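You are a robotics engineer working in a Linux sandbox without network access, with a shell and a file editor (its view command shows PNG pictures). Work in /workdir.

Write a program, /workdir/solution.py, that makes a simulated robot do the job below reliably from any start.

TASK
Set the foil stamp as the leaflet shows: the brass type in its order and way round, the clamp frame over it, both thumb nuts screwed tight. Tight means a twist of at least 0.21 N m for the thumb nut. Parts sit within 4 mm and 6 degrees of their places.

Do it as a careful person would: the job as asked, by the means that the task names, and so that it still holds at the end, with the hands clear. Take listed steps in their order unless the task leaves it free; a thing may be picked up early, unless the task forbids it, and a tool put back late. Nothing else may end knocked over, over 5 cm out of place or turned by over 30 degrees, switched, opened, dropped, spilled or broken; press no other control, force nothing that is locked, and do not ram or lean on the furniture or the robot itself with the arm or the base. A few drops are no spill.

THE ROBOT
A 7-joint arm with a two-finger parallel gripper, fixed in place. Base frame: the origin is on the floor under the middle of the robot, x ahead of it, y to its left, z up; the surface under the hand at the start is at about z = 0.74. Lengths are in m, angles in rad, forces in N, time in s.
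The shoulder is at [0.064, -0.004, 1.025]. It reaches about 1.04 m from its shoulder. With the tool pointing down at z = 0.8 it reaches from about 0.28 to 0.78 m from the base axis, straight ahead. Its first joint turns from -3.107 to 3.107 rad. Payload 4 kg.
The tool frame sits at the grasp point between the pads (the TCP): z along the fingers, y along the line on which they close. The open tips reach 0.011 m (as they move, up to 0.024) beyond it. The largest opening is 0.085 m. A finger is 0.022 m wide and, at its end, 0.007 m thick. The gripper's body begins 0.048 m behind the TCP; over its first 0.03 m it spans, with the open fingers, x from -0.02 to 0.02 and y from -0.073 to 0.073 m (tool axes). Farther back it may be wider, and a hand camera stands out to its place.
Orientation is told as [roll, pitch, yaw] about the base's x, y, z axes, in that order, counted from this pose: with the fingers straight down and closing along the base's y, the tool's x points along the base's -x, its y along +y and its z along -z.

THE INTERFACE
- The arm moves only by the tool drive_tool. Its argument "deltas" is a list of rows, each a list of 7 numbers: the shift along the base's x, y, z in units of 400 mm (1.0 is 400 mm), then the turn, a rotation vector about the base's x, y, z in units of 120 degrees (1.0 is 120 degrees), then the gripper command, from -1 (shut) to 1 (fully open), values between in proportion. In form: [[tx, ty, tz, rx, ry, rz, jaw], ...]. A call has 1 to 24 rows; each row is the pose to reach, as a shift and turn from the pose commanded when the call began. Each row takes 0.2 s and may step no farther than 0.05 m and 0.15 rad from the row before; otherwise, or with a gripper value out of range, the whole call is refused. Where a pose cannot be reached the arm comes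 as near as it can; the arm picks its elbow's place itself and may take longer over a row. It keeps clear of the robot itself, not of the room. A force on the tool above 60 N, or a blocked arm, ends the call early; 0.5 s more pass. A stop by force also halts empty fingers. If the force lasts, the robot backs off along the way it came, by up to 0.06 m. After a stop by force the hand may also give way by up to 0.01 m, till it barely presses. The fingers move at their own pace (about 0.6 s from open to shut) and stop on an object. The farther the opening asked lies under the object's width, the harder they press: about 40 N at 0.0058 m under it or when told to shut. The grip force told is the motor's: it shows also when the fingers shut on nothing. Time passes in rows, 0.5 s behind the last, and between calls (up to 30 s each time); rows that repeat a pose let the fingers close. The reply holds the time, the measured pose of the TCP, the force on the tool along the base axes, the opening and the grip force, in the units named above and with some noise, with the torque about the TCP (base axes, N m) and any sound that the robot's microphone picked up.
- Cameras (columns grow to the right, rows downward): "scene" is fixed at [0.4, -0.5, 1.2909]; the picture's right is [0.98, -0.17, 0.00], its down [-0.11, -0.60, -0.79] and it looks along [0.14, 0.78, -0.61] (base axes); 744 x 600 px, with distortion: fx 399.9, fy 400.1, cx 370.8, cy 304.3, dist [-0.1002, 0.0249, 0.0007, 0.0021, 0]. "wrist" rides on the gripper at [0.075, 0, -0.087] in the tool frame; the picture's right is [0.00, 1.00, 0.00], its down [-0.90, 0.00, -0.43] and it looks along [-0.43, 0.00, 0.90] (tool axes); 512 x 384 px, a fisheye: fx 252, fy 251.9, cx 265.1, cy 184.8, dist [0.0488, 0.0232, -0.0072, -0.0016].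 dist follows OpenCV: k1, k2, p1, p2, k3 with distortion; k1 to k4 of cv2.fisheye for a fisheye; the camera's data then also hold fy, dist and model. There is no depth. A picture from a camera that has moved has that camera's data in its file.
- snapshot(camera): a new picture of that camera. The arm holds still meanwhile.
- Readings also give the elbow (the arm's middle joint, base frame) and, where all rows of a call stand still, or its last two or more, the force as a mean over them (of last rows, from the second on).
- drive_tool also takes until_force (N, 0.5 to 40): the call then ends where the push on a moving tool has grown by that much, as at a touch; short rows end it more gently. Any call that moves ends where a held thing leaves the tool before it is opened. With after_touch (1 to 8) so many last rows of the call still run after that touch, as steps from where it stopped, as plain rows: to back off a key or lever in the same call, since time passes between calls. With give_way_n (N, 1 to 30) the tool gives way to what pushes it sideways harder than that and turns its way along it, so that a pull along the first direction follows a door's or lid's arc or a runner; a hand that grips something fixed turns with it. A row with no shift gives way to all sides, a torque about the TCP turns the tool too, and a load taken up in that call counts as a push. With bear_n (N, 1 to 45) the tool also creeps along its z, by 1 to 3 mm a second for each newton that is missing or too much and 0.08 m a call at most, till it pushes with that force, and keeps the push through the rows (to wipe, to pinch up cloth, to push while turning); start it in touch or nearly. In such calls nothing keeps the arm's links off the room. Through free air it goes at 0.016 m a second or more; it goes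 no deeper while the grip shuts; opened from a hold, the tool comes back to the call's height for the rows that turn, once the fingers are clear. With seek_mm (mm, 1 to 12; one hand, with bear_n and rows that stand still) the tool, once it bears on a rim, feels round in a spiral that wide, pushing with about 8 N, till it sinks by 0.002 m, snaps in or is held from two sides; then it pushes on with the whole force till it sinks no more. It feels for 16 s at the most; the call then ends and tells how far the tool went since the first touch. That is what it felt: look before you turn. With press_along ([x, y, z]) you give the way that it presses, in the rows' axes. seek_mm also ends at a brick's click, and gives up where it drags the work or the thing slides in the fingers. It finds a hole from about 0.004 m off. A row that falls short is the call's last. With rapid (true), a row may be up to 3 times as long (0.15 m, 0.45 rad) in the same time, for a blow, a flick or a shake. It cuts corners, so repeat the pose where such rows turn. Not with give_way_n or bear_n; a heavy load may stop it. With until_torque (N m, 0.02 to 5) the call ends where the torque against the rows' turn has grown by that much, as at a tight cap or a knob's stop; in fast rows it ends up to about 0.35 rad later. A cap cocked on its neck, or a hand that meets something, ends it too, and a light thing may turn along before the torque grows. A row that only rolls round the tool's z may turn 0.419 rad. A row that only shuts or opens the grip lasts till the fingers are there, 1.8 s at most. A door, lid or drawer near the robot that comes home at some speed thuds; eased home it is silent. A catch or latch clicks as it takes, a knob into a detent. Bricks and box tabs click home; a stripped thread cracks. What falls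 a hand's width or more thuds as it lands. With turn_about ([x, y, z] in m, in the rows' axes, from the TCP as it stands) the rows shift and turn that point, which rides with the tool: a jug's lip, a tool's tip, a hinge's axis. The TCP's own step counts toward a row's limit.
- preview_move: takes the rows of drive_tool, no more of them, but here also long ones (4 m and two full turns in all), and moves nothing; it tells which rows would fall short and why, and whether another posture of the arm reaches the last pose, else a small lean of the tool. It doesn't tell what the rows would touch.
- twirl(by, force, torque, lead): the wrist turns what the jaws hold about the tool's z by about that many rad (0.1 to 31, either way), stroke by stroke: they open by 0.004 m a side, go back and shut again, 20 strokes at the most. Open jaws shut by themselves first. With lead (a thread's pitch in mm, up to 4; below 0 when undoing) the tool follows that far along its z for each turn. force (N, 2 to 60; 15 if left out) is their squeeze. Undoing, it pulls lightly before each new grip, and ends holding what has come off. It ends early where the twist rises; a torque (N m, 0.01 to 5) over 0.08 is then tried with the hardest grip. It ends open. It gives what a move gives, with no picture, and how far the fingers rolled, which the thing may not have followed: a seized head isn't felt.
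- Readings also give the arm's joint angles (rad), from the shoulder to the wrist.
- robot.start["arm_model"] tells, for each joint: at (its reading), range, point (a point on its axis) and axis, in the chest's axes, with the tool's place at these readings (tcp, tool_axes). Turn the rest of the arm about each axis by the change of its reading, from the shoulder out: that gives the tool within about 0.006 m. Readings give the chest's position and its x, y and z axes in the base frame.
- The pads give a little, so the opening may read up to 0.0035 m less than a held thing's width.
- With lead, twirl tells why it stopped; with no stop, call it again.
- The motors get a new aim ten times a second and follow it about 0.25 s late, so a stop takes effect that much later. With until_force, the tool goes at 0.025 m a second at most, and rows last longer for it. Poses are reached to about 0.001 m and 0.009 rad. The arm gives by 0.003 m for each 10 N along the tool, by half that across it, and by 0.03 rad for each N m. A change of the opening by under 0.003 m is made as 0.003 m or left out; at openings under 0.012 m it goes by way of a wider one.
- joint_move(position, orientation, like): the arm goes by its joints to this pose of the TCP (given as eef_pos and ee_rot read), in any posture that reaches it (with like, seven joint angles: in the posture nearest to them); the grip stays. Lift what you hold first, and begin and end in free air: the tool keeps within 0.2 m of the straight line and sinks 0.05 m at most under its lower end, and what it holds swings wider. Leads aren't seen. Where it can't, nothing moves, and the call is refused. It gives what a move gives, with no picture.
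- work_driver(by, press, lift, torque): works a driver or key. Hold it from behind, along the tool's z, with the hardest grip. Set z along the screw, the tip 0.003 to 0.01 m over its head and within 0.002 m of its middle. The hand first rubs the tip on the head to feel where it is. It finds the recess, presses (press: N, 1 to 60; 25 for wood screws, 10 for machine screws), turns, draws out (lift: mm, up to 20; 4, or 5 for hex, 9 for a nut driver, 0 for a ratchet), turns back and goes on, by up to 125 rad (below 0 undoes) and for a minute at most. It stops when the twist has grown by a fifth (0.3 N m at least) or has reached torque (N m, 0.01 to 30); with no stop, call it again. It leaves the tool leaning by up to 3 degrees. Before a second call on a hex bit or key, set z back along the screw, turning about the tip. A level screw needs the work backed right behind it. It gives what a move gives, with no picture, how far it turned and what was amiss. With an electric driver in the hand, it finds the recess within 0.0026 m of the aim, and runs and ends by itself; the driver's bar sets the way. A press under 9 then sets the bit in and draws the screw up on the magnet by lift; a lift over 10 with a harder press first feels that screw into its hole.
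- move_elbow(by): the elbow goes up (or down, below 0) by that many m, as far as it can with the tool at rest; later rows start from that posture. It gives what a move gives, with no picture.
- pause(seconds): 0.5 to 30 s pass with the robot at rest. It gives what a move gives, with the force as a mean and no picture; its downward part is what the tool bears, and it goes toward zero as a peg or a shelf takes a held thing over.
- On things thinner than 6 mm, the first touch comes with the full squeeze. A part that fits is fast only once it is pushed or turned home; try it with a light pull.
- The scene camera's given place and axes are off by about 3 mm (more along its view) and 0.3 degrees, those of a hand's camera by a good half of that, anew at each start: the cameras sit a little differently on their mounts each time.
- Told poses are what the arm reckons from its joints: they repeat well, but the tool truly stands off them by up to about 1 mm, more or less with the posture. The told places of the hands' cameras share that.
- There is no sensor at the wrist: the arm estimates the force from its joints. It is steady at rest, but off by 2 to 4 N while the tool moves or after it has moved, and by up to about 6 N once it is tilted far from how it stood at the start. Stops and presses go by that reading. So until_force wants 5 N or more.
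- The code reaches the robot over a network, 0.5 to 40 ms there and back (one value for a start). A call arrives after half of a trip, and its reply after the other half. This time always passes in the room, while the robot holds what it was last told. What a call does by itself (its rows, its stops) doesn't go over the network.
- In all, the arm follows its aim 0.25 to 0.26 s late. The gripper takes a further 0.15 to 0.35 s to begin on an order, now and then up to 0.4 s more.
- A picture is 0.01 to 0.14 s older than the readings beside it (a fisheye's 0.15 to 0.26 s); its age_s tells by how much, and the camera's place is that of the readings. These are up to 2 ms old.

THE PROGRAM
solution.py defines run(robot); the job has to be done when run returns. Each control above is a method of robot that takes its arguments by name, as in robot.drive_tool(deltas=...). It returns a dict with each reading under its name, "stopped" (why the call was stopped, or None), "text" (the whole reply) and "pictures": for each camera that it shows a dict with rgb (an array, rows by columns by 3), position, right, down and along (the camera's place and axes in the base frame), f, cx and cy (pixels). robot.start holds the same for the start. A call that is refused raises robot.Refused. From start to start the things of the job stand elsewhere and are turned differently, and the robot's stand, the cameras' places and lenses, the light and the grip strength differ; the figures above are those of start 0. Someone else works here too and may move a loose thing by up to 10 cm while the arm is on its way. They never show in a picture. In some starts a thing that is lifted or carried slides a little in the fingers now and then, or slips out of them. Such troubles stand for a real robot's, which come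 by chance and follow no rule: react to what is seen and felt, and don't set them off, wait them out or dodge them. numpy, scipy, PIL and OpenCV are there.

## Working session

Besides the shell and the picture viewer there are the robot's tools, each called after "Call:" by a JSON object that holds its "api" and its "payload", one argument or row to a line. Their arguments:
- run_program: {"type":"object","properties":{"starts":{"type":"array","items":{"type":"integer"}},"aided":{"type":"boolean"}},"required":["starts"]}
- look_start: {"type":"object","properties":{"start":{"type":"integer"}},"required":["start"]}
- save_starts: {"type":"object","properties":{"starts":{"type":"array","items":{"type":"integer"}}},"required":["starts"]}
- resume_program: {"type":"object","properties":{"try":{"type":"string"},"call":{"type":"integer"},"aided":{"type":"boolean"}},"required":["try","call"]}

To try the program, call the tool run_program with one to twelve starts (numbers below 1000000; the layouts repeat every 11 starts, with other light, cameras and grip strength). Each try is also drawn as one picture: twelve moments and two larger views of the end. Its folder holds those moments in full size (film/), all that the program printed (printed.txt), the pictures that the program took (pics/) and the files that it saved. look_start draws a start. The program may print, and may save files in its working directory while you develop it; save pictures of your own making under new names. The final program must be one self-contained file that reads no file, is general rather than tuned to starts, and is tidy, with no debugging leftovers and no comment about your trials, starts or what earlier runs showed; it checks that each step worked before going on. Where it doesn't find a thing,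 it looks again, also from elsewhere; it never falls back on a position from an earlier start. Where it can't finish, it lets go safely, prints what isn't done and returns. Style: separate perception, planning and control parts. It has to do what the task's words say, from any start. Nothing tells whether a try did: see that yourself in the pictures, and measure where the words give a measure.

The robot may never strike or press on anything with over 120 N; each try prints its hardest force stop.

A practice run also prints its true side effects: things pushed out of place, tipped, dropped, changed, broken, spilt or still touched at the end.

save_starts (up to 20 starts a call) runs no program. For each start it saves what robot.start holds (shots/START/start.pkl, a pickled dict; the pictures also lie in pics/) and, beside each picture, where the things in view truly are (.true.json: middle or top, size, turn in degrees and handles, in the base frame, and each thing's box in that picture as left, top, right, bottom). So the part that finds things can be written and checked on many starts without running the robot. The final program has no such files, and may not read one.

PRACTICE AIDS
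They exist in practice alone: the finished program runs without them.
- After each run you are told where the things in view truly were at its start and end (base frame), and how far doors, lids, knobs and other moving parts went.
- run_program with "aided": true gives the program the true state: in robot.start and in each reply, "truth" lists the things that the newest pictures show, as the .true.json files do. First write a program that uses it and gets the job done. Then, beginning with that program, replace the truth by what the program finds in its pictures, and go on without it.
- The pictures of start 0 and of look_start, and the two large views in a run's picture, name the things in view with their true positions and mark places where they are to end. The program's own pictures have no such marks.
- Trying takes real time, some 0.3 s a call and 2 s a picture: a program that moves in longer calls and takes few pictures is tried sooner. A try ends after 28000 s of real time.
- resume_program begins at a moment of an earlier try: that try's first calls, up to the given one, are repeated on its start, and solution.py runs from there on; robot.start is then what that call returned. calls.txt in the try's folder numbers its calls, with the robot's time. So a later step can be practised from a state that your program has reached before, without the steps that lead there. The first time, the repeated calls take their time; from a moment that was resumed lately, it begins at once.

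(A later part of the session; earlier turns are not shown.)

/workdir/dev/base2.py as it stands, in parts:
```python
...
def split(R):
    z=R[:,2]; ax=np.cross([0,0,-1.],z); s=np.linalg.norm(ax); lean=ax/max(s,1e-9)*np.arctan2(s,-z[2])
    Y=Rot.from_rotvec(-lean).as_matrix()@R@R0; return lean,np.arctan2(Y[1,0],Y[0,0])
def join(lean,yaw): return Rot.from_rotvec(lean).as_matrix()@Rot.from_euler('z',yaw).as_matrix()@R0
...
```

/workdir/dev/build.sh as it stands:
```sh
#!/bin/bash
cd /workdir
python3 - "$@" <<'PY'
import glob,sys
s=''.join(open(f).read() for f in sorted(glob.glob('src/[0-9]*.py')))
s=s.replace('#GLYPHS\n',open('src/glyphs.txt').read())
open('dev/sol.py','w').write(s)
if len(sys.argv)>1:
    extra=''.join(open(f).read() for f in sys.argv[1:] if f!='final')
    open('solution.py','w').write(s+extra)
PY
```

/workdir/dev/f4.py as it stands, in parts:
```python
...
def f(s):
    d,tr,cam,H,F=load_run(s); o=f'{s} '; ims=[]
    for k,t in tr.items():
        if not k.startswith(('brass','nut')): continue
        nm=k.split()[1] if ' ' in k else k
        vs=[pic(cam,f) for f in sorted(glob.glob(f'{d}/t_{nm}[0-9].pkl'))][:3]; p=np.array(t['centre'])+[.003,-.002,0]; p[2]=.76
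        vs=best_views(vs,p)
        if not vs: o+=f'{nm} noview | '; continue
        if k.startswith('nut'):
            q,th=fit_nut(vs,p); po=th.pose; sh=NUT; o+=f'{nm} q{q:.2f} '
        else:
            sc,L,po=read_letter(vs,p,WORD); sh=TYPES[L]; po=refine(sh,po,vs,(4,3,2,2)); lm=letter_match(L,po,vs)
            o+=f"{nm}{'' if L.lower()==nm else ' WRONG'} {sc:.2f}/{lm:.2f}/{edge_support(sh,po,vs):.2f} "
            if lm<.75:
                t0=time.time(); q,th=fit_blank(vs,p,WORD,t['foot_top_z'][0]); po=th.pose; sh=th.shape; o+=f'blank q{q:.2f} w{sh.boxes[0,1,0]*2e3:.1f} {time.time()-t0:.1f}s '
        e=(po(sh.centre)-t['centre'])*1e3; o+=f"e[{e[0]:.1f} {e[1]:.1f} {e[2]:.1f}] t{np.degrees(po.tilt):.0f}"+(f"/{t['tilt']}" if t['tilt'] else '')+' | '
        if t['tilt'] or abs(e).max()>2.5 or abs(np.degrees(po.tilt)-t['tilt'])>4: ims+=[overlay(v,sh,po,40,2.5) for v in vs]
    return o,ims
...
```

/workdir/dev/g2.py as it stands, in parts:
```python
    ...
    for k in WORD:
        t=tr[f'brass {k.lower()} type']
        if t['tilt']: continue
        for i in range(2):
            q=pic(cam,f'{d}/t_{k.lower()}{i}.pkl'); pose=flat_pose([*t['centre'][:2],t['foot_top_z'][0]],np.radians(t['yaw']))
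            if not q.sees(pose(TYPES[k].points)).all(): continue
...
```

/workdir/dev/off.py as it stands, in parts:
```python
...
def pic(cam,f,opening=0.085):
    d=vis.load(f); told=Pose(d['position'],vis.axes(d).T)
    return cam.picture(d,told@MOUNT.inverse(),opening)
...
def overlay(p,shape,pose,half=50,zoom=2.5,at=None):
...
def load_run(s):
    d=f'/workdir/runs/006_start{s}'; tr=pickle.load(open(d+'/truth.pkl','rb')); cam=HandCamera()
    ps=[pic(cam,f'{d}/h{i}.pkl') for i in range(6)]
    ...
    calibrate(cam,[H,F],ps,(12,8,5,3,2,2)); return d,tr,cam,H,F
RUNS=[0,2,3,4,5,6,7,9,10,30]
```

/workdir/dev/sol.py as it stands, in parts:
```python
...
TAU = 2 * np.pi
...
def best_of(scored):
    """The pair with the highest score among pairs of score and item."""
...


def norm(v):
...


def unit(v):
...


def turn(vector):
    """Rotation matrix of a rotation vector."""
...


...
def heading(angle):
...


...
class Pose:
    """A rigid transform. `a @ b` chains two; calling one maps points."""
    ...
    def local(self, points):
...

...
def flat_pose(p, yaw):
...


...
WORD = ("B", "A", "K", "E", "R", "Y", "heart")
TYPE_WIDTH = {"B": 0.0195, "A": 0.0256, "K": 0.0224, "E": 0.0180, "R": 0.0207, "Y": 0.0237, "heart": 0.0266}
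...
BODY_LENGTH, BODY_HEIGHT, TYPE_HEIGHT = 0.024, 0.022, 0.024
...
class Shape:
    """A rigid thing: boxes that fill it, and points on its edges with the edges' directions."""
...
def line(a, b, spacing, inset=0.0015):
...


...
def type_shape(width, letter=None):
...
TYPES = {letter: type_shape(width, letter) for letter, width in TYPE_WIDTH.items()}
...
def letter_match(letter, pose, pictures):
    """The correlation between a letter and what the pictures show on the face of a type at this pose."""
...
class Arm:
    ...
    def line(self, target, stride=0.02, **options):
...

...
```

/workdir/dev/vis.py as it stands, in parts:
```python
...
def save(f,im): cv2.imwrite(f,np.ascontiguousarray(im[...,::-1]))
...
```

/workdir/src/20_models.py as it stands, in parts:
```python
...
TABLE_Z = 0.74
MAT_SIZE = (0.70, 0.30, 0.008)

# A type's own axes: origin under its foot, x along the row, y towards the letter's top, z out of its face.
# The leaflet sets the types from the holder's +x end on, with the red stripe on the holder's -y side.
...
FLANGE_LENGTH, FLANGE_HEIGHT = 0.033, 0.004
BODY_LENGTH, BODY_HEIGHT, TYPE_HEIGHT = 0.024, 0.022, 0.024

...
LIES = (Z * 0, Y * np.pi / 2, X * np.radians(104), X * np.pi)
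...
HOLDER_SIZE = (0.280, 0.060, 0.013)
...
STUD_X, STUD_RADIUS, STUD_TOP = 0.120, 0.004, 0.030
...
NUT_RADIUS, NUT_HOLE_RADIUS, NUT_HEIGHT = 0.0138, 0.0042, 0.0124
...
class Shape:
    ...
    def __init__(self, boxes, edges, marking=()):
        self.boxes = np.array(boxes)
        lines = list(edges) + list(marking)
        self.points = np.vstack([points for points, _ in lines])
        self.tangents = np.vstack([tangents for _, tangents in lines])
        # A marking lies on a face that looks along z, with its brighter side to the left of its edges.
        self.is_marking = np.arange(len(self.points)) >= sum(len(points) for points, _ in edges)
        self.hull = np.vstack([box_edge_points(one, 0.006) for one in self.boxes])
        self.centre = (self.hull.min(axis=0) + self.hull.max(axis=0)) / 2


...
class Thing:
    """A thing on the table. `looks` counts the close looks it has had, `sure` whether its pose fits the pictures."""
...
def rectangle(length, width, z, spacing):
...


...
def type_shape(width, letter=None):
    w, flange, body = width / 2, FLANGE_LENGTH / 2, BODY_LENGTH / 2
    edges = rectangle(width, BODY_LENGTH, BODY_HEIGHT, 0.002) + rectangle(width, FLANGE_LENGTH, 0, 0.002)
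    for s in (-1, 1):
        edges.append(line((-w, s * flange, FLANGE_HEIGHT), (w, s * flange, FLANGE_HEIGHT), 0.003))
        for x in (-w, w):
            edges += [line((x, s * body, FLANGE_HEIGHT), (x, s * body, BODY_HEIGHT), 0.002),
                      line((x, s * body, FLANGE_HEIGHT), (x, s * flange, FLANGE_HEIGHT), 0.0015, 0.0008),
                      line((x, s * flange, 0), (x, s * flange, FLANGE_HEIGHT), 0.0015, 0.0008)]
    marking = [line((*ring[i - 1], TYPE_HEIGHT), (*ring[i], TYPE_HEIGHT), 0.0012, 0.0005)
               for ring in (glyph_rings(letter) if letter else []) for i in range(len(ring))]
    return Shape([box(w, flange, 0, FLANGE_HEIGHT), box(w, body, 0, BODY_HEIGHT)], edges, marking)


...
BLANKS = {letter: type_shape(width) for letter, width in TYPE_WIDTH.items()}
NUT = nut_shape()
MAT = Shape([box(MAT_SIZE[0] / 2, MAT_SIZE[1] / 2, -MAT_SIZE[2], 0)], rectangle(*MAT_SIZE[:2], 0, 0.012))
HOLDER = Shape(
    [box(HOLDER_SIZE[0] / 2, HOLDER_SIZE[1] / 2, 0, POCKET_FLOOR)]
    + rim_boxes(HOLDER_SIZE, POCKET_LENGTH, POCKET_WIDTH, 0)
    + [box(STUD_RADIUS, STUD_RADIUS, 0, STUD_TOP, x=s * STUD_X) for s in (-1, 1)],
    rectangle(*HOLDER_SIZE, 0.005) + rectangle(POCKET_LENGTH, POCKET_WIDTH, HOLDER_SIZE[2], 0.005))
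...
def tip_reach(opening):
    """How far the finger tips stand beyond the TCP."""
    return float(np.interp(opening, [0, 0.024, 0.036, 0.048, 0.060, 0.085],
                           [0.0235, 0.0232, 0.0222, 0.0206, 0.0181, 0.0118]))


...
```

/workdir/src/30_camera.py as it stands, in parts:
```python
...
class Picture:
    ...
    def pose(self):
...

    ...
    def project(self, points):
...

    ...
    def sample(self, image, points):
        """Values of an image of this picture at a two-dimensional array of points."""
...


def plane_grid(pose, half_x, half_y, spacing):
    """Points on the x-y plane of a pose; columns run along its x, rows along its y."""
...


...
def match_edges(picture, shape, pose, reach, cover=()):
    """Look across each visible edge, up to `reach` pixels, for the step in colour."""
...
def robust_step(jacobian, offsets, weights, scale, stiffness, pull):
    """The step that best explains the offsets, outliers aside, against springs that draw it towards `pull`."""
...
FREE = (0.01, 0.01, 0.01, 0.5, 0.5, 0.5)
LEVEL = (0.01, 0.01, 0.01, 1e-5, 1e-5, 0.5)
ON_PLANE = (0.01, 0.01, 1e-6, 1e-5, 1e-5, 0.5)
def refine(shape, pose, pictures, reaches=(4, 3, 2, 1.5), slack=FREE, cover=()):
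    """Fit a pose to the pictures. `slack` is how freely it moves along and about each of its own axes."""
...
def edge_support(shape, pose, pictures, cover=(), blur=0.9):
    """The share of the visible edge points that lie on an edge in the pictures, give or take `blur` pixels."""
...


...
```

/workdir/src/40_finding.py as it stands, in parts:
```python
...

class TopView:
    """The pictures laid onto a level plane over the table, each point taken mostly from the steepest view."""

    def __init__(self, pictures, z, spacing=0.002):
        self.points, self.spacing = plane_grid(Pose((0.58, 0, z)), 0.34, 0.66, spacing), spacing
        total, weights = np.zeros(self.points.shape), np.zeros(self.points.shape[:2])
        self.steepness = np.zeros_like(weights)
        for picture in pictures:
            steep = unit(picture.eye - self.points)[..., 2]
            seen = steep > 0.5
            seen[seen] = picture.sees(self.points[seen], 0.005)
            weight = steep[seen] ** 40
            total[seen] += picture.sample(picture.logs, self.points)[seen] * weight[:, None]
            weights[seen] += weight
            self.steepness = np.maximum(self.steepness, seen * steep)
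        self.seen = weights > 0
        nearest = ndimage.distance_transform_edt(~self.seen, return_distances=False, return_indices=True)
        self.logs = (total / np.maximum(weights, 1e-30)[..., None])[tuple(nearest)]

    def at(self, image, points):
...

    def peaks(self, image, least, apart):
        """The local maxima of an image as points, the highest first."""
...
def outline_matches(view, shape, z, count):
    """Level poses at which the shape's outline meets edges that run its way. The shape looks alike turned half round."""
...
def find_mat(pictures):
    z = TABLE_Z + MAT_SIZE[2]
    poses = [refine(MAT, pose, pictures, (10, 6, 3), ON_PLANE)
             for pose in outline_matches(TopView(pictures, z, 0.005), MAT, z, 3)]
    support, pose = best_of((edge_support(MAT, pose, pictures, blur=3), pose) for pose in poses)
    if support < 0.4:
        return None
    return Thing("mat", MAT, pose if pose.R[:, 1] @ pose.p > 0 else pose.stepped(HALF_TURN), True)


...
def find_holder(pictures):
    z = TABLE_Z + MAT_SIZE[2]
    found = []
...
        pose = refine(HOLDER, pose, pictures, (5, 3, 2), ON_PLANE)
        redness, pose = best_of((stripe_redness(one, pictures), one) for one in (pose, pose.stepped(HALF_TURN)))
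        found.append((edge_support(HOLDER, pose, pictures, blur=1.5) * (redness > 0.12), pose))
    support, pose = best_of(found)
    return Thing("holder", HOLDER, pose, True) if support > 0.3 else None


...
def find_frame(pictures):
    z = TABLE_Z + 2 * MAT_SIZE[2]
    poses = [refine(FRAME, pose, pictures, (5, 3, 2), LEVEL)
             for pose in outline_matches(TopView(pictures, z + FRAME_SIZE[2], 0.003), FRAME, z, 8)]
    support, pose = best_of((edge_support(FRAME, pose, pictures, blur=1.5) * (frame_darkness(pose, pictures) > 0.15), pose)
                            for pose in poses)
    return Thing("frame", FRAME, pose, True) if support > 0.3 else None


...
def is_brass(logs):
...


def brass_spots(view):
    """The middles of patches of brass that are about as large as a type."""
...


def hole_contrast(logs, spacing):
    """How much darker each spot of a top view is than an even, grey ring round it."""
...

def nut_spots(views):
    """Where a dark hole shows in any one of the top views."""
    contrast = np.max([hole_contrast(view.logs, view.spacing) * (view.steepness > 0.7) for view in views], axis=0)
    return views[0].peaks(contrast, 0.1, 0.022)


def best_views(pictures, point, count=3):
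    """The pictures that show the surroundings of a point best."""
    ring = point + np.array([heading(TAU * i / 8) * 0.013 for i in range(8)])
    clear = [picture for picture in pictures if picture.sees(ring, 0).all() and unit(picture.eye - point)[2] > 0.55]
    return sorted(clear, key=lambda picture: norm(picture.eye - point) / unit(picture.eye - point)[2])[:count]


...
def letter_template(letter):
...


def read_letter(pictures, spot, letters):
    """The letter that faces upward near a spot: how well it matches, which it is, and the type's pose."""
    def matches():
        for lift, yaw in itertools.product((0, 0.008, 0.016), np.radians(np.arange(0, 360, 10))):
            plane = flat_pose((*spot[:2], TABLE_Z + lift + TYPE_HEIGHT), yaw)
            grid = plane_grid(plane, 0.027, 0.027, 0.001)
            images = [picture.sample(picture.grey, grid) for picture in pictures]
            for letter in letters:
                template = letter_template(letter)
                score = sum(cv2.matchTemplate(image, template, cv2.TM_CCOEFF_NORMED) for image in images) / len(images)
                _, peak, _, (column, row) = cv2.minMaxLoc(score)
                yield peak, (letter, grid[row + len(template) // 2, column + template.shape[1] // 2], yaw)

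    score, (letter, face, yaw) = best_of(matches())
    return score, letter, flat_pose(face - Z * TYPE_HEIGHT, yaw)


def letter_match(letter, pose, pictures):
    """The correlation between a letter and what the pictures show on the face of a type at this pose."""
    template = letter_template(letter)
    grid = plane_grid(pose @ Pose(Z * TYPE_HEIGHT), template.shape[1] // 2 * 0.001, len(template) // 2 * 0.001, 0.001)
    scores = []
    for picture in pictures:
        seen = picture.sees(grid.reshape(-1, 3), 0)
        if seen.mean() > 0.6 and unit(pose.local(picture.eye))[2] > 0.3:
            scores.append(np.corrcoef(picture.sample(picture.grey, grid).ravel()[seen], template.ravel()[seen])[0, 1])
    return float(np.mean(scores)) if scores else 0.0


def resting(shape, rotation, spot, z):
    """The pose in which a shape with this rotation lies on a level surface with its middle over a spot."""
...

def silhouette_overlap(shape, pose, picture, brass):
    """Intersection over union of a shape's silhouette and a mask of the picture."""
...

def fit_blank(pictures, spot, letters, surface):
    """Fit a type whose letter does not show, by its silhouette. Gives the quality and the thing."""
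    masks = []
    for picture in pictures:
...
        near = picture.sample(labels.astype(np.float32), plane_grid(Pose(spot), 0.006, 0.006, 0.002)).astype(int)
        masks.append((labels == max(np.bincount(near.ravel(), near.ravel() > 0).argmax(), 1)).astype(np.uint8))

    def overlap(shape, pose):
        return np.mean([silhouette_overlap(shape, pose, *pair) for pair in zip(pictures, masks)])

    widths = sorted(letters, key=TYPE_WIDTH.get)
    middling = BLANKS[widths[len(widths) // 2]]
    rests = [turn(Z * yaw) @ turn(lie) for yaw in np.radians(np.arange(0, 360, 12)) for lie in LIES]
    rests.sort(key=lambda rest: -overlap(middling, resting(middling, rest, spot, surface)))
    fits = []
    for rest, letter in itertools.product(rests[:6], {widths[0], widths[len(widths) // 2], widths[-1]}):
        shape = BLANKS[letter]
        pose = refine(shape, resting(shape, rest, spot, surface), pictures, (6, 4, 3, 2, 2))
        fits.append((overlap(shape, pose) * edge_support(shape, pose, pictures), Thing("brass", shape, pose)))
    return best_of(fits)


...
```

View /tmp/a1.png

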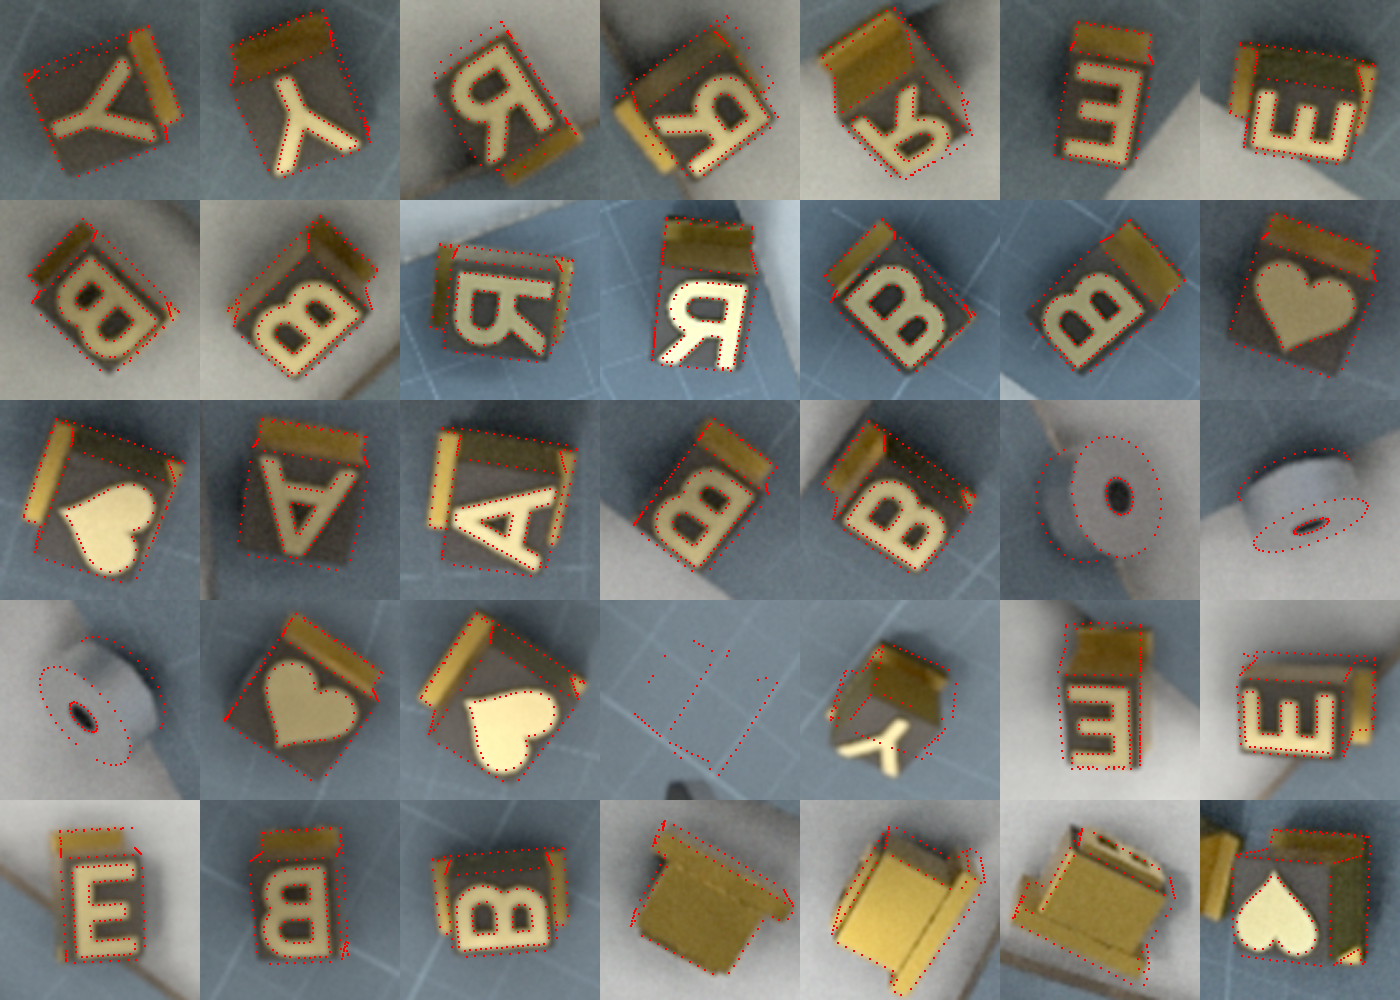

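```bash
cd /workdir && cat > dev/f5.py <<'EOF'
from off import *
import collections
def sub(lines,mark=False):
    return lines
res=collections.defaultdict(list); dz=[]
for s in RUNS:
    d,tr,cam,H,F=load_run(s)
    for k in WORD:
        t=tr[f'brass {k.lower()} type']
        if t['tilt']: continue
        vs=[pic(cam,f'{d}/t_{k.lower()}{i}.pkl') for i in range(2)]; pose=flat_pose([*t['centre'][:2],t['foot_top_z'][0]],np.radians(t['yaw']))
        sh=type_shape(TYPE_WIDTH[k],k); m=sh.is_marking; sh.points,sh.tangents,sh.is_marking=sh.points[m],sh.tangents[m],m[m]
        pf=refine(sh,pose,vs,(4,3,2,2),LEVEL)
        if letter_match(k,pf,vs)<.9: continue
        dz.append(pf.p[2]-pose.p[2])
        w=TYPE_WIDTH[k]/2
        for v in vs:
            po=refine(sh,pose,[v],(4,3,2,2),ON_PLANE)
            for sg in (-1,1):
                for name,a,b,out in (('top_y',(-w,sg*.012,BODY_HEIGHT),(w,sg*.012,BODY_HEIGHT),Y*sg),('top_x',(sg*w,-.012,BODY_HEIGHT),(sg*w,.012,BODY_HEIGHT),X*sg),
                    ('foot_y',(-w,sg*.0165,0),(w,sg*.0165,0),Y*sg),('foot_x',(sg*w,-.0165,0),(sg*w,.0165,0),X*sg),('fl_y',(-w,sg*.0165,.004),(w,sg*.0165,.004),Y*sg),
                    ('inner_y',(-w,sg*.012,.004),(w,sg*.012,.004),Y*sg),('vert',(sg*w,.012,.006),(sg*w,.012,.02),X*sg),('vert',(sg*w,-.012,.006),(sg*w,-.012,.02),X*sg)):
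                    e=Shape(TYPES[k].boxes,[line(a,b,.002)]); mm=match_edges(v,e,po,3.5)
                    if len(mm.offsets)<4: continue
                    sl=mm.slopes@po.R; side=unit(po.local(v.eye))@out
                    res[name+('_near' if side>0 else '_far')].append((np.median(sl@out),np.median(sl[:,2]),np.median(mm.offsets),np.median(mm.weights)))
print('letter-only dz',np.mean(dz)*1e3,np.std(dz)*1e3,len(dz))
for n,r in sorted(res.items()):
    r=np.array(r); sg=np.sign(r[:,0]); 
    x=robust_step(r[:,:2],r[:,2],r[:,3],.5,np.ones(2)*1e3,np.zeros(2))
    print(n,len(r),'out,z mm',x*1e3,'median out mm',np.percentile(r[:,2]/r[:,0]*1e3,[25,50,75]),'w',np.median(r[:,3]).round(2))
EOF
./py dev/f5.py
```

```text
letter-only dz -0.9481893806946422 1.6213477200543924 58
fl_y_far 49 out,z mm [-0.51  2.96] median out mm [-0.24 -0.02  0.24] w 1.0
fl_y_near 116 out,z mm [-0.18  0.61] median out mm [-0.37 -0.22 -0.06] w 1.0
foot_x_near 90 out,z mm [-0.13  1.02] median out mm [-0.52 -0.29 -0.09] w 1.0
foot_y_near 88 out,z mm [-0.42  1.06] median out mm [-0.75 -0.53 -0.24] w 1.0
inner_y_near 92 out,z mm [-0.28  1.32] median out mm [-0.62 -0.45 -0.24] w 0.93
top_x_far 115 out,z mm [-0.12 -0.55] median out mm [-0.45 -0.31 -0.18] w 1.0
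top_x_near 116 out,z mm [-0.14  0.9 ] median out mm [-0.48 -0.25 -0.01] w 0.98
top_y_far 116 out,z mm [-0.32 -0.71] median out mm [-0.82 -0.52 -0.32] w 1.0
top_y_near 116 out,z mm [-0.16  0.13] median out mm [-0.31 -0.17 -0.04] w 1.0
vert_far 93 out,z mm [-0.48 -0.  ] median out mm [-1.9  -0.67 -0.24] w 1.0
vert_near 207 out,z mm [-0.43 -0.  ] median out mm [-1.01 -0.56 -0.01] w 1.0
```

```bash
cd /workdir && python3 - <<'EOF'
f='/workdir/src/20_models.py'; s=open(f).read()
s=s.replace('BODY_LENGTH, BODY_HEIGHT, TYPE_HEIGHT = 0.024, 0.022, 0.024','BODY_LENGTH, BODY_HEIGHT, LETTER_HEIGHT, TYPE_HEIGHT = 0.024, 0.0213, 0.023, 0.024')
s=s.replace('line((*ring[i - 1], TYPE_HEIGHT), (*ring[i], TYPE_HEIGHT), 0.0012, 0.0005)','line((*ring[i - 1], LETTER_HEIGHT), (*ring[i], LETTER_HEIGHT), 0.0012, 0.0005)')
s=s.replace('''    w, flange, body = width / 2, FLANGE_LENGTH / 2, BODY_LENGTH / 2
    edges = rectangle(width, BODY_LENGTH, BODY_HEIGHT, 0.002) + rectangle(width, FLANGE_LENGTH, 0, 0.002)
''','''    w, flange, body = np.array([width, FLANGE_LENGTH, BODY_LENGTH]) / 2 - 0.0002
    edges = rectangle(2 * w, 2 * body, BODY_HEIGHT, 0.002) + rectangle(2 * w, 2 * flange, 0, 0.002)
''')
s=s.replace('''        self.centre = (self.hull.min(axis=0) + self.hull.max(axis=0)) / 2
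''','''        self.size = np.ptp(self.hull, axis=0)
        self.centre = self.hull.min(axis=0) + self.size / 2
''')
s=s.replace('''[0.0235, 0.0232, 0.0222, 0.0206, 0.0181, 0.0118]''','''[0.0235, 0.0232, 0.0223, 0.0209, 0.0183, 0.0118]''')
s=s.replace('''MAT_SIZE = (0.70, 0.30, 0.008)
''','''MAT_SIZE = (0.70, 0.30, 0.008)
MAT_Z = TABLE_Z + MAT_SIZE[2]
''')
open(f,'w').write(s)

f='/workdir/src/40_finding.py'; s=open(f).read()
s=s.replace('TYPE_HEIGHT','LETTER_HEIGHT').replace('TABLE_Z + MAT_SIZE[2]','MAT_Z')
s=s.replace('''        self.points, self.spacing = plane_grid(Pose((0.58, 0, z)), 0.34, 0.66, spacing), spacing
''','''        eyes = np.array([picture.eye for picture in pictures])
        reach = 1.6 * (eyes[:, 2].max() - z)
        low, high = np.clip([eyes[:, :2].min(axis=0) - reach, eyes[:, :2].max(axis=0) + reach], *WORK_AREA)
        self.points, self.spacing = plane_grid(Pose((*(low + high) / 2, z)), *(high - low) / 2, spacing), spacing
''')
s=s.replace('''class TopView:''','''WORK_AREA = ((0.24, -0.68), (0.92, 0.68))


class TopView:''')
s=s.replace('''    z = MAT_Z
    poses = [refine(MAT, pose, pictures, (10, 6, 3), ON_PLANE)
             for pose in outline_matches(TopView(pictures, z, 0.005), MAT, z, 3)]''','''    poses = [refine(MAT, pose, pictures, (10, 6, 3), ON_PLANE)
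             for pose in outline_matches(TopView(pictures, MAT_Z, 0.005), MAT, MAT_Z, 3)]''')
s=s.replace('''    z = MAT_Z
    found = []
    for pose in outline_matches(TopView(pictures, z + HOLDER_SIZE[2], 0.003), HOLDER, z, 8):''','''    found = []
    for pose in outline_matches(TopView(pictures, MAT_Z + HOLDER_SIZE[2], 0.003), HOLDER, MAT_Z, 8):''')
s=s.replace('''    z = TABLE_Z + 2 * MAT_SIZE[2]
''','''    z = MAT_Z + 0.006
''')
a=s.index('def nut_spots'); b=s.index('def best_views')
s=s[:a]+'''def nut_spots(picture):
    """Where dark holes show in a picture."""
    view = TopView([picture], MAT_Z + NUT_HEIGHT - 0.004)
    return view.peaks(hole_contrast(view.logs, view.spacing) * (view.steepness > 0.68), 0.1, 0.022)


'''+s[b:]
a=s.index('def read_letter'); b=s.index('def letter_match')
s=s[:a]+'''def read_letter(pictures, spot, letters):
    """Guesses at the letter that faces upward near a spot, the best first: score, letter and the type's pose."""
    guesses = dict.fromkeys(letters, (-1.0, None, None))
    for lift, yaw in itertools.product((0, 0.004, 0.008, 0.016, 0.022), np.radians(np.arange(0, 360, 10))):
        grid = plane_grid(flat_pose((*spot[:2], TABLE_Z + lift + LETTER_HEIGHT), yaw), 0.027, 0.027, 0.001)
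        images = [picture.sample(picture.grey, grid) for picture in pictures]
        for letter in letters:
            template = letter_template(letter)
            score = sum(cv2.matchTemplate(image, template, cv2.TM_CCOEFF_NORMED) for image in images) / len(images)
            _, peak, _, (column, row) = cv2.minMaxLoc(score)
            if peak > guesses[letter][0]:
                face = grid[row + len(template) // 2, column + template.shape[1] // 2]
                guesses[letter] = peak, letter, flat_pose(face - Z * LETTER_HEIGHT, yaw)
    return sorted(guesses.values(), key=lambda guess: -guess[0])


'''+s[b:]
a=s.index('def fit_blank')
s=s[:a]+'''def leaning(pose, height, angles):
    """The pose itself, and tipped to all sides about the point at this height on its axis."""
    leans = [Z * 0] + [heading(TAU * i / 8) * angle for angle in angles for i in range(8)]
    return [pose @ Pose(Z * height, turn(lean)) @ Pose(-Z * height) for lean in leans]


def stood_level(shape, pose, pictures):
    """The pose made exact if the thing stands flat on the table or the mat."""
    z = min((TABLE_Z, MAT_Z), key=lambda level: abs(level - pose.p[2]))
    if pose.tilt > 0.1 or abs(pose.p[2] - z) > 0.0035:
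        return pose
    return refine(shape, flat_pose((*pose.p[:2], z), pose.yaw), pictures, (3, 2, 1.5), ON_PLANE)


def fit_blank(pictures, spot, letters, surface):
    """Fit a type whose letter does not show, by its silhouette."""
    masks = []
    for picture in pictures:
        labels, _ = ndimage.label(is_brass(picture.logs))
        columns, rows = picture.project(plane_grid(Pose(spot), 0.006, 0.006, 0.002)).astype(int).reshape(-1, 2).T
        near = labels[rows.clip(0, len(labels) - 1), columns.clip(0, labels.shape[1] - 1)]
        masks.append((labels == max(np.bincount(near, near > 0).argmax(), 1)).astype(np.uint8))

    def overlap(shape, pose):
        return np.mean([silhouette_overlap(shape, pose, *pair) for pair in zip(pictures, masks)])

    middling = BLANKS[sorted(letters, key=TYPE_WIDTH.get)[len(letters) // 2]]
    rests = [turn(Z * yaw) @ turn(lie) for yaw in np.radians(np.arange(0, 360, 12)) for lie in LIES]
    rests.sort(key=lambda rest: -overlap(middling, resting(middling, rest, spot, surface)))

    def fit(shape, start):
        pose = refine(shape, start, pictures, (6, 4, 3, 2, 2))
        return overlap(shape, pose) * edge_support(shape, pose, pictures), (shape, pose)

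    _, (_, rough) = best_of(fit(middling, resting(middling, rest, spot, surface)) for rest in rests[:12])
    quality, (shape, pose) = best_of(fit(BLANKS[letter], rough) for letter in letters)
    return Thing("brass", shape, pose, quality > 0.4 and pose.tilt > 0.5)


def fit_type(pictures, spot, letters, surface):
    """Fit a type near a spot: by its letter if that faces upward, else by its silhouette."""
    fits = []
    for _, letter, guess in read_letter(pictures, spot, letters)[:2]:
        for start in leaning(guess, LETTER_HEIGHT, [0.3]):
            pose = refine(TYPES[letter], start, pictures, (4, 3, 2, 2))
            quality = letter_match(letter, pose, pictures) + edge_support(TYPES[letter], pose, pictures)
            fits.append((quality, (letter, pose)))
    _, (letter, pose) = best_of(fits)
    if letter_match(letter, pose, pictures) < 0.78:
        return fit_blank(pictures, spot, letters, surface)
    return Thing(letter, TYPES[letter], stood_level(TYPES[letter], pose, pictures), True)


def fit_nut(pictures, spot):
    """Fit a nut, level or leaning, round the dark hole near a spot."""
    def holes():
        for z in TABLE_Z + NUT_HEIGHT + np.arange(0, 0.036, 0.004):
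            grid = plane_grid(Pose((*spot[:2], z)), 0.022, 0.022, 0.001)
            contrast = sum(hole_contrast(picture.sample(picture.logs, grid), 0.001) for picture in pictures)[8:-8, 8:-8]
            yield contrast.max(), grid[8:-8, 8:-8].reshape(-1, 3)[contrast.argmax()]

    _, hole = best_of(holes())
    poses = [refine(NUT, start, pictures, (4, 3, 2, 2), FREE if start.tilt else LEVEL)
             for start in leaning(Pose(hole - Z * NUT_HEIGHT), NUT_HEIGHT, [0.35, 0.7])]
    quality, pose = best_of((edge_support(NUT, pose, pictures) - 0.05 * (pose.tilt > 0.01), pose) for pose in poses)
    return Thing("nut", NUT, stood_level(NUT, pose, pictures), quality > 0.48)


'''
s+='''# ---- What is known of the table ----------------------------------------------------------------------

class Scene:
    """The mat and the holder, the parts that lie about, and the parts fitted, by their poses on the holder."""

    def __init__(self, mat, holder, frame):
        self.mat, self.holder = mat, holder
        self.loose, self.fitted = [frame], []

    @property
    def fitted_things(self):
        return [Thing(part.name, part.shape, self.holder.pose @ part.pose) for part in self.fitted]

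    @property
    def things(self):
        return [self.mat, self.holder] + self.loose + self.fitted_things

    @property
    def unset_letters(self):
        return [letter for letter in WORD if letter not in [part.name for part in self.fitted]]

    def beyond_mat(self, point):
        """How far a point lies outside the mat's outline, below zero on the mat."""
        return (np.abs(self.mat.pose.local(point)[..., :2]) - np.array(MAT_SIZE[:2]) / 2).max(axis=-1)

    def surface(self, point):
        return MAT_Z if self.beyond_mat(point) < 0 else TABLE_Z

    def could_be_new(self, kind, spot):
        """Whether a spot lies in the work area and is not explained by something already known."""
        if self.beyond_mat(spot) > 0.24 or self.mat.pose.local(spot)[1] > MAT_SIZE[1] / 2 + 0.02:
            return False
        for thing in self.loose + self.fitted_things + [self.holder]:
            if thing.name not in ("frame", "holder"):
                if norm((thing.centre - spot)[:2]) < 0.021:
                    return False
            elif kind == "nut" and norm(np.abs(thing.pose.local(spot)[:2]) - (STUD_X, 0)) < 0.012:
                return False
        return kind == "nut" or bool(self.unset_letters)

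    def update(self, pictures):
        """Forget the small parts that the pictures show to be gone, and note those that are new."""
        view = TopView(pictures, MAT_Z + TYPE_HEIGHT / 2)
        spots = [("brass", spot) for spot in brass_spots(view)]
        spots += [("nut", spot) for picture in pictures for spot in nut_spots(picture)]
        in_sight = ndimage.minimum_filter(view.steepness, 15, mode="constant") > 0.78
        self.loose = [thing for thing in self.loose if thing.name == "frame" or not view.at(in_sight, thing.centre)
                      or any((kind == "nut") == (thing.name == "nut") and norm((spot - thing.centre)[:2]) < 0.016
                             for kind, spot in spots)]
        for kind, spot in spots:
            views = best_views(pictures, spot, 1)
            if views and self.could_be_new(kind, spot):
                self.loose.append(self.first_guess(kind, spot, views))

    def first_guess(self, kind, spot, pictures):
        standing = Pose((*spot[:2], self.surface(spot)))
        if kind == "nut":
            return Thing("nut", NUT, standing)
        score, letter, pose = read_letter(pictures, spot, self.unset_letters)[0]
        if score < 0.65:
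            return Thing("brass", BLANKS["heart"], standing)
        return Thing(letter, TYPES[letter], Pose(standing.p + (pose.p - spot) * (0.5, 0.5, 0), pose.R))

    def inspect(self, point, pictures):
        """Fit the small parts round a point to close pictures of it."""
        self.update(pictures)
        for thing in self.loose:
            views = best_views(pictures, thing.centre, 4)
            if thing.name == "frame" or norm((thing.centre - point)[:2]) > 0.065 or len(views) < 2:
                continue
            if thing.name == "nut":
                fit = fit_nut(views, thing.centre)
            else:
                letters = [letter for letter in self.unset_letters
                           if not any(other.sure and other.name == letter for other in self.loose if other is not thing)]
                fit = fit_type(views, thing.centre, self.unset_letters if len(letters) < 7 else letters, self.surface(thing.centre))
            thing.name, thing.sure = fit.name, fit.sure
            if fit.sure:
                thing.shape, thing.pose = fit.shape, fit.pose

    def track_holder(self, pictures, cover=()):
        """Follow small movements of the holder. Tells whether it is still there."""
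        cover = list(cover) + self.loose + self.fitted_things
        pose = refine(HOLDER, self.holder.pose, pictures, (5, 3, 2, 1.5), (0.002, 0.01, 1e-6, 1e-5, 1e-5, 0.05), cover)
        if edge_support(HOLDER, pose, pictures, cover) < 0.4:
            return False
        self.holder.pose = pose
        return True


'''
s=s.replace('''                letters = [letter for letter in self.unset_letters
                           if not any(other.sure and other.name == letter for other in self.loose if other is not thing)]
                fit = fit_type(views, thing.centre, self.unset_letters if len(letters) < 7 else letters, self.surface(thing.centre))
''','''                fit = fit_type(views, thing.centre, self.unset_letters or WORD, self.surface(thing.centre))
''')
open(f,'w').write(s)
EOF
dev/build.sh; cat > dev/f4.py <<'EOF'
from off import *
from multiprocessing import Pool
def f(s):
    d,tr,cam,H,F=load_run(s); o=f'{s} '; ims=[]
    for k,t in tr.items():
        if not k.startswith(('brass','nut')): continue
        nm=k.split()[1] if ' ' in k else k
        vs=[pic(cam,f) for f in sorted(glob.glob(f'{d}/t_{nm}[0-9].pkl'))][:3]; p=np.array(t['centre'])+[.003,-.002,0]; p[2]=.76
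        vs=best_views(vs,p); t0=time.time()
        th=fit_nut(vs,p) if k.startswith('nut') else fit_type(vs,p,WORD,t['foot_top_z'][0])
        po,sh=th.pose,th.shape; c=po(sh.centre+(0 if k.startswith('nut') else Z*.0013))
        e=(c-t['centre'])*1e3; bad=(not th.sure) or t['tilt'] or abs(e).max()>1.8 or abs(np.degrees(po.tilt)-t['tilt'])>3 or th.name.lower() not in nm
        o+=(f"{nm}->{th.name} {th.sure} e[{e[0]:.1f} {e[1]:.1f} {e[2]:.1f}] t{np.degrees(po.tilt):.0f}/{t['tilt']} {time.time()-t0:.1f}s | " if bad else f'{norm(e):.1f} ')
        if bad: ims+=[overlay(v,sh,po,40,2.5) for v in vs]
    return o,ims
with Pool(2) as p: r=p.map(f,RUNS)
print('\n'.join(a for a,b in r)); vis.save('/tmp/a1.png',vis.grid(sum((b for a,b in r),[])[:35],7))
EOF
OMP_NUM_THREADS=1 ./py dev/f4.py
```

```text
0 0.9 0.5 r->R True e[-0.3 0.0 -0.2] t18/18 1.1s | 0.7 0.9 0.8 0.7 0.8 0.8 
2 0.8 0.7 1.7 0.3 0.5 0.4 0.3 0.2 0.8 
3 1.0 1.2 1.8 1.1 1.9 1.5 1.2 nut0->nut True e[-0.8 2.2 0.6] t8/0 0.3s | nut1->nut True e[-1.0 1.4 0.3] t48/47 0.4s | 
4 2.0 y->brass False e[2.8 0.5 -5.5] t81/0 1.3s | 1.7 e->E True e[-1.2 0.6 0.0] t17/17 1.1s | 1.9 1.5 1.9 1.5 1.4 
5 0.1 0.4 0.4 0.8 0.5 0.3 b->brass True e[0.2 0.3 0.7] t88/90 1.5s | 0.5 0.3 
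6 1.3 y->Y True e[0.3 -0.3 4.3] t1/0 0.7s | 1.2 e->E True e[-0.2 -2.6 1.7] t16/0 0.7s | 0.8 0.8 1.0 nut0->nut True e[0.5 -0.5 2.0] t6/0 0.3s | 0.4 
7 0.4 0.7 0.7 0.2 0.1 0.5 0.2 0.5 0.7 
9 heart->heart True e[-1.2 -0.6 -3.8] t1/0 0.7s | 0.8 1.0 e->brass True e[-0.1 -0.6 -0.6] t90/90 1.8s | 0.7 0.3 0.5 1.0 0.2 
10 1.2 0.3 0.7 0.5 k->K True e[-1.8 0.8 -0.1] t0/0 0.8s | 0.6 0.6 0.9 nut1->nut True e[0.5 1.4 1.2] t6/0 0.3s | 
30 1.9 y->Y True e[-0.4 -2.6 -0.1] t0/0 0.8s | 1.5 1.2 1.6 1.6 1.3 0.7 1.2 
```

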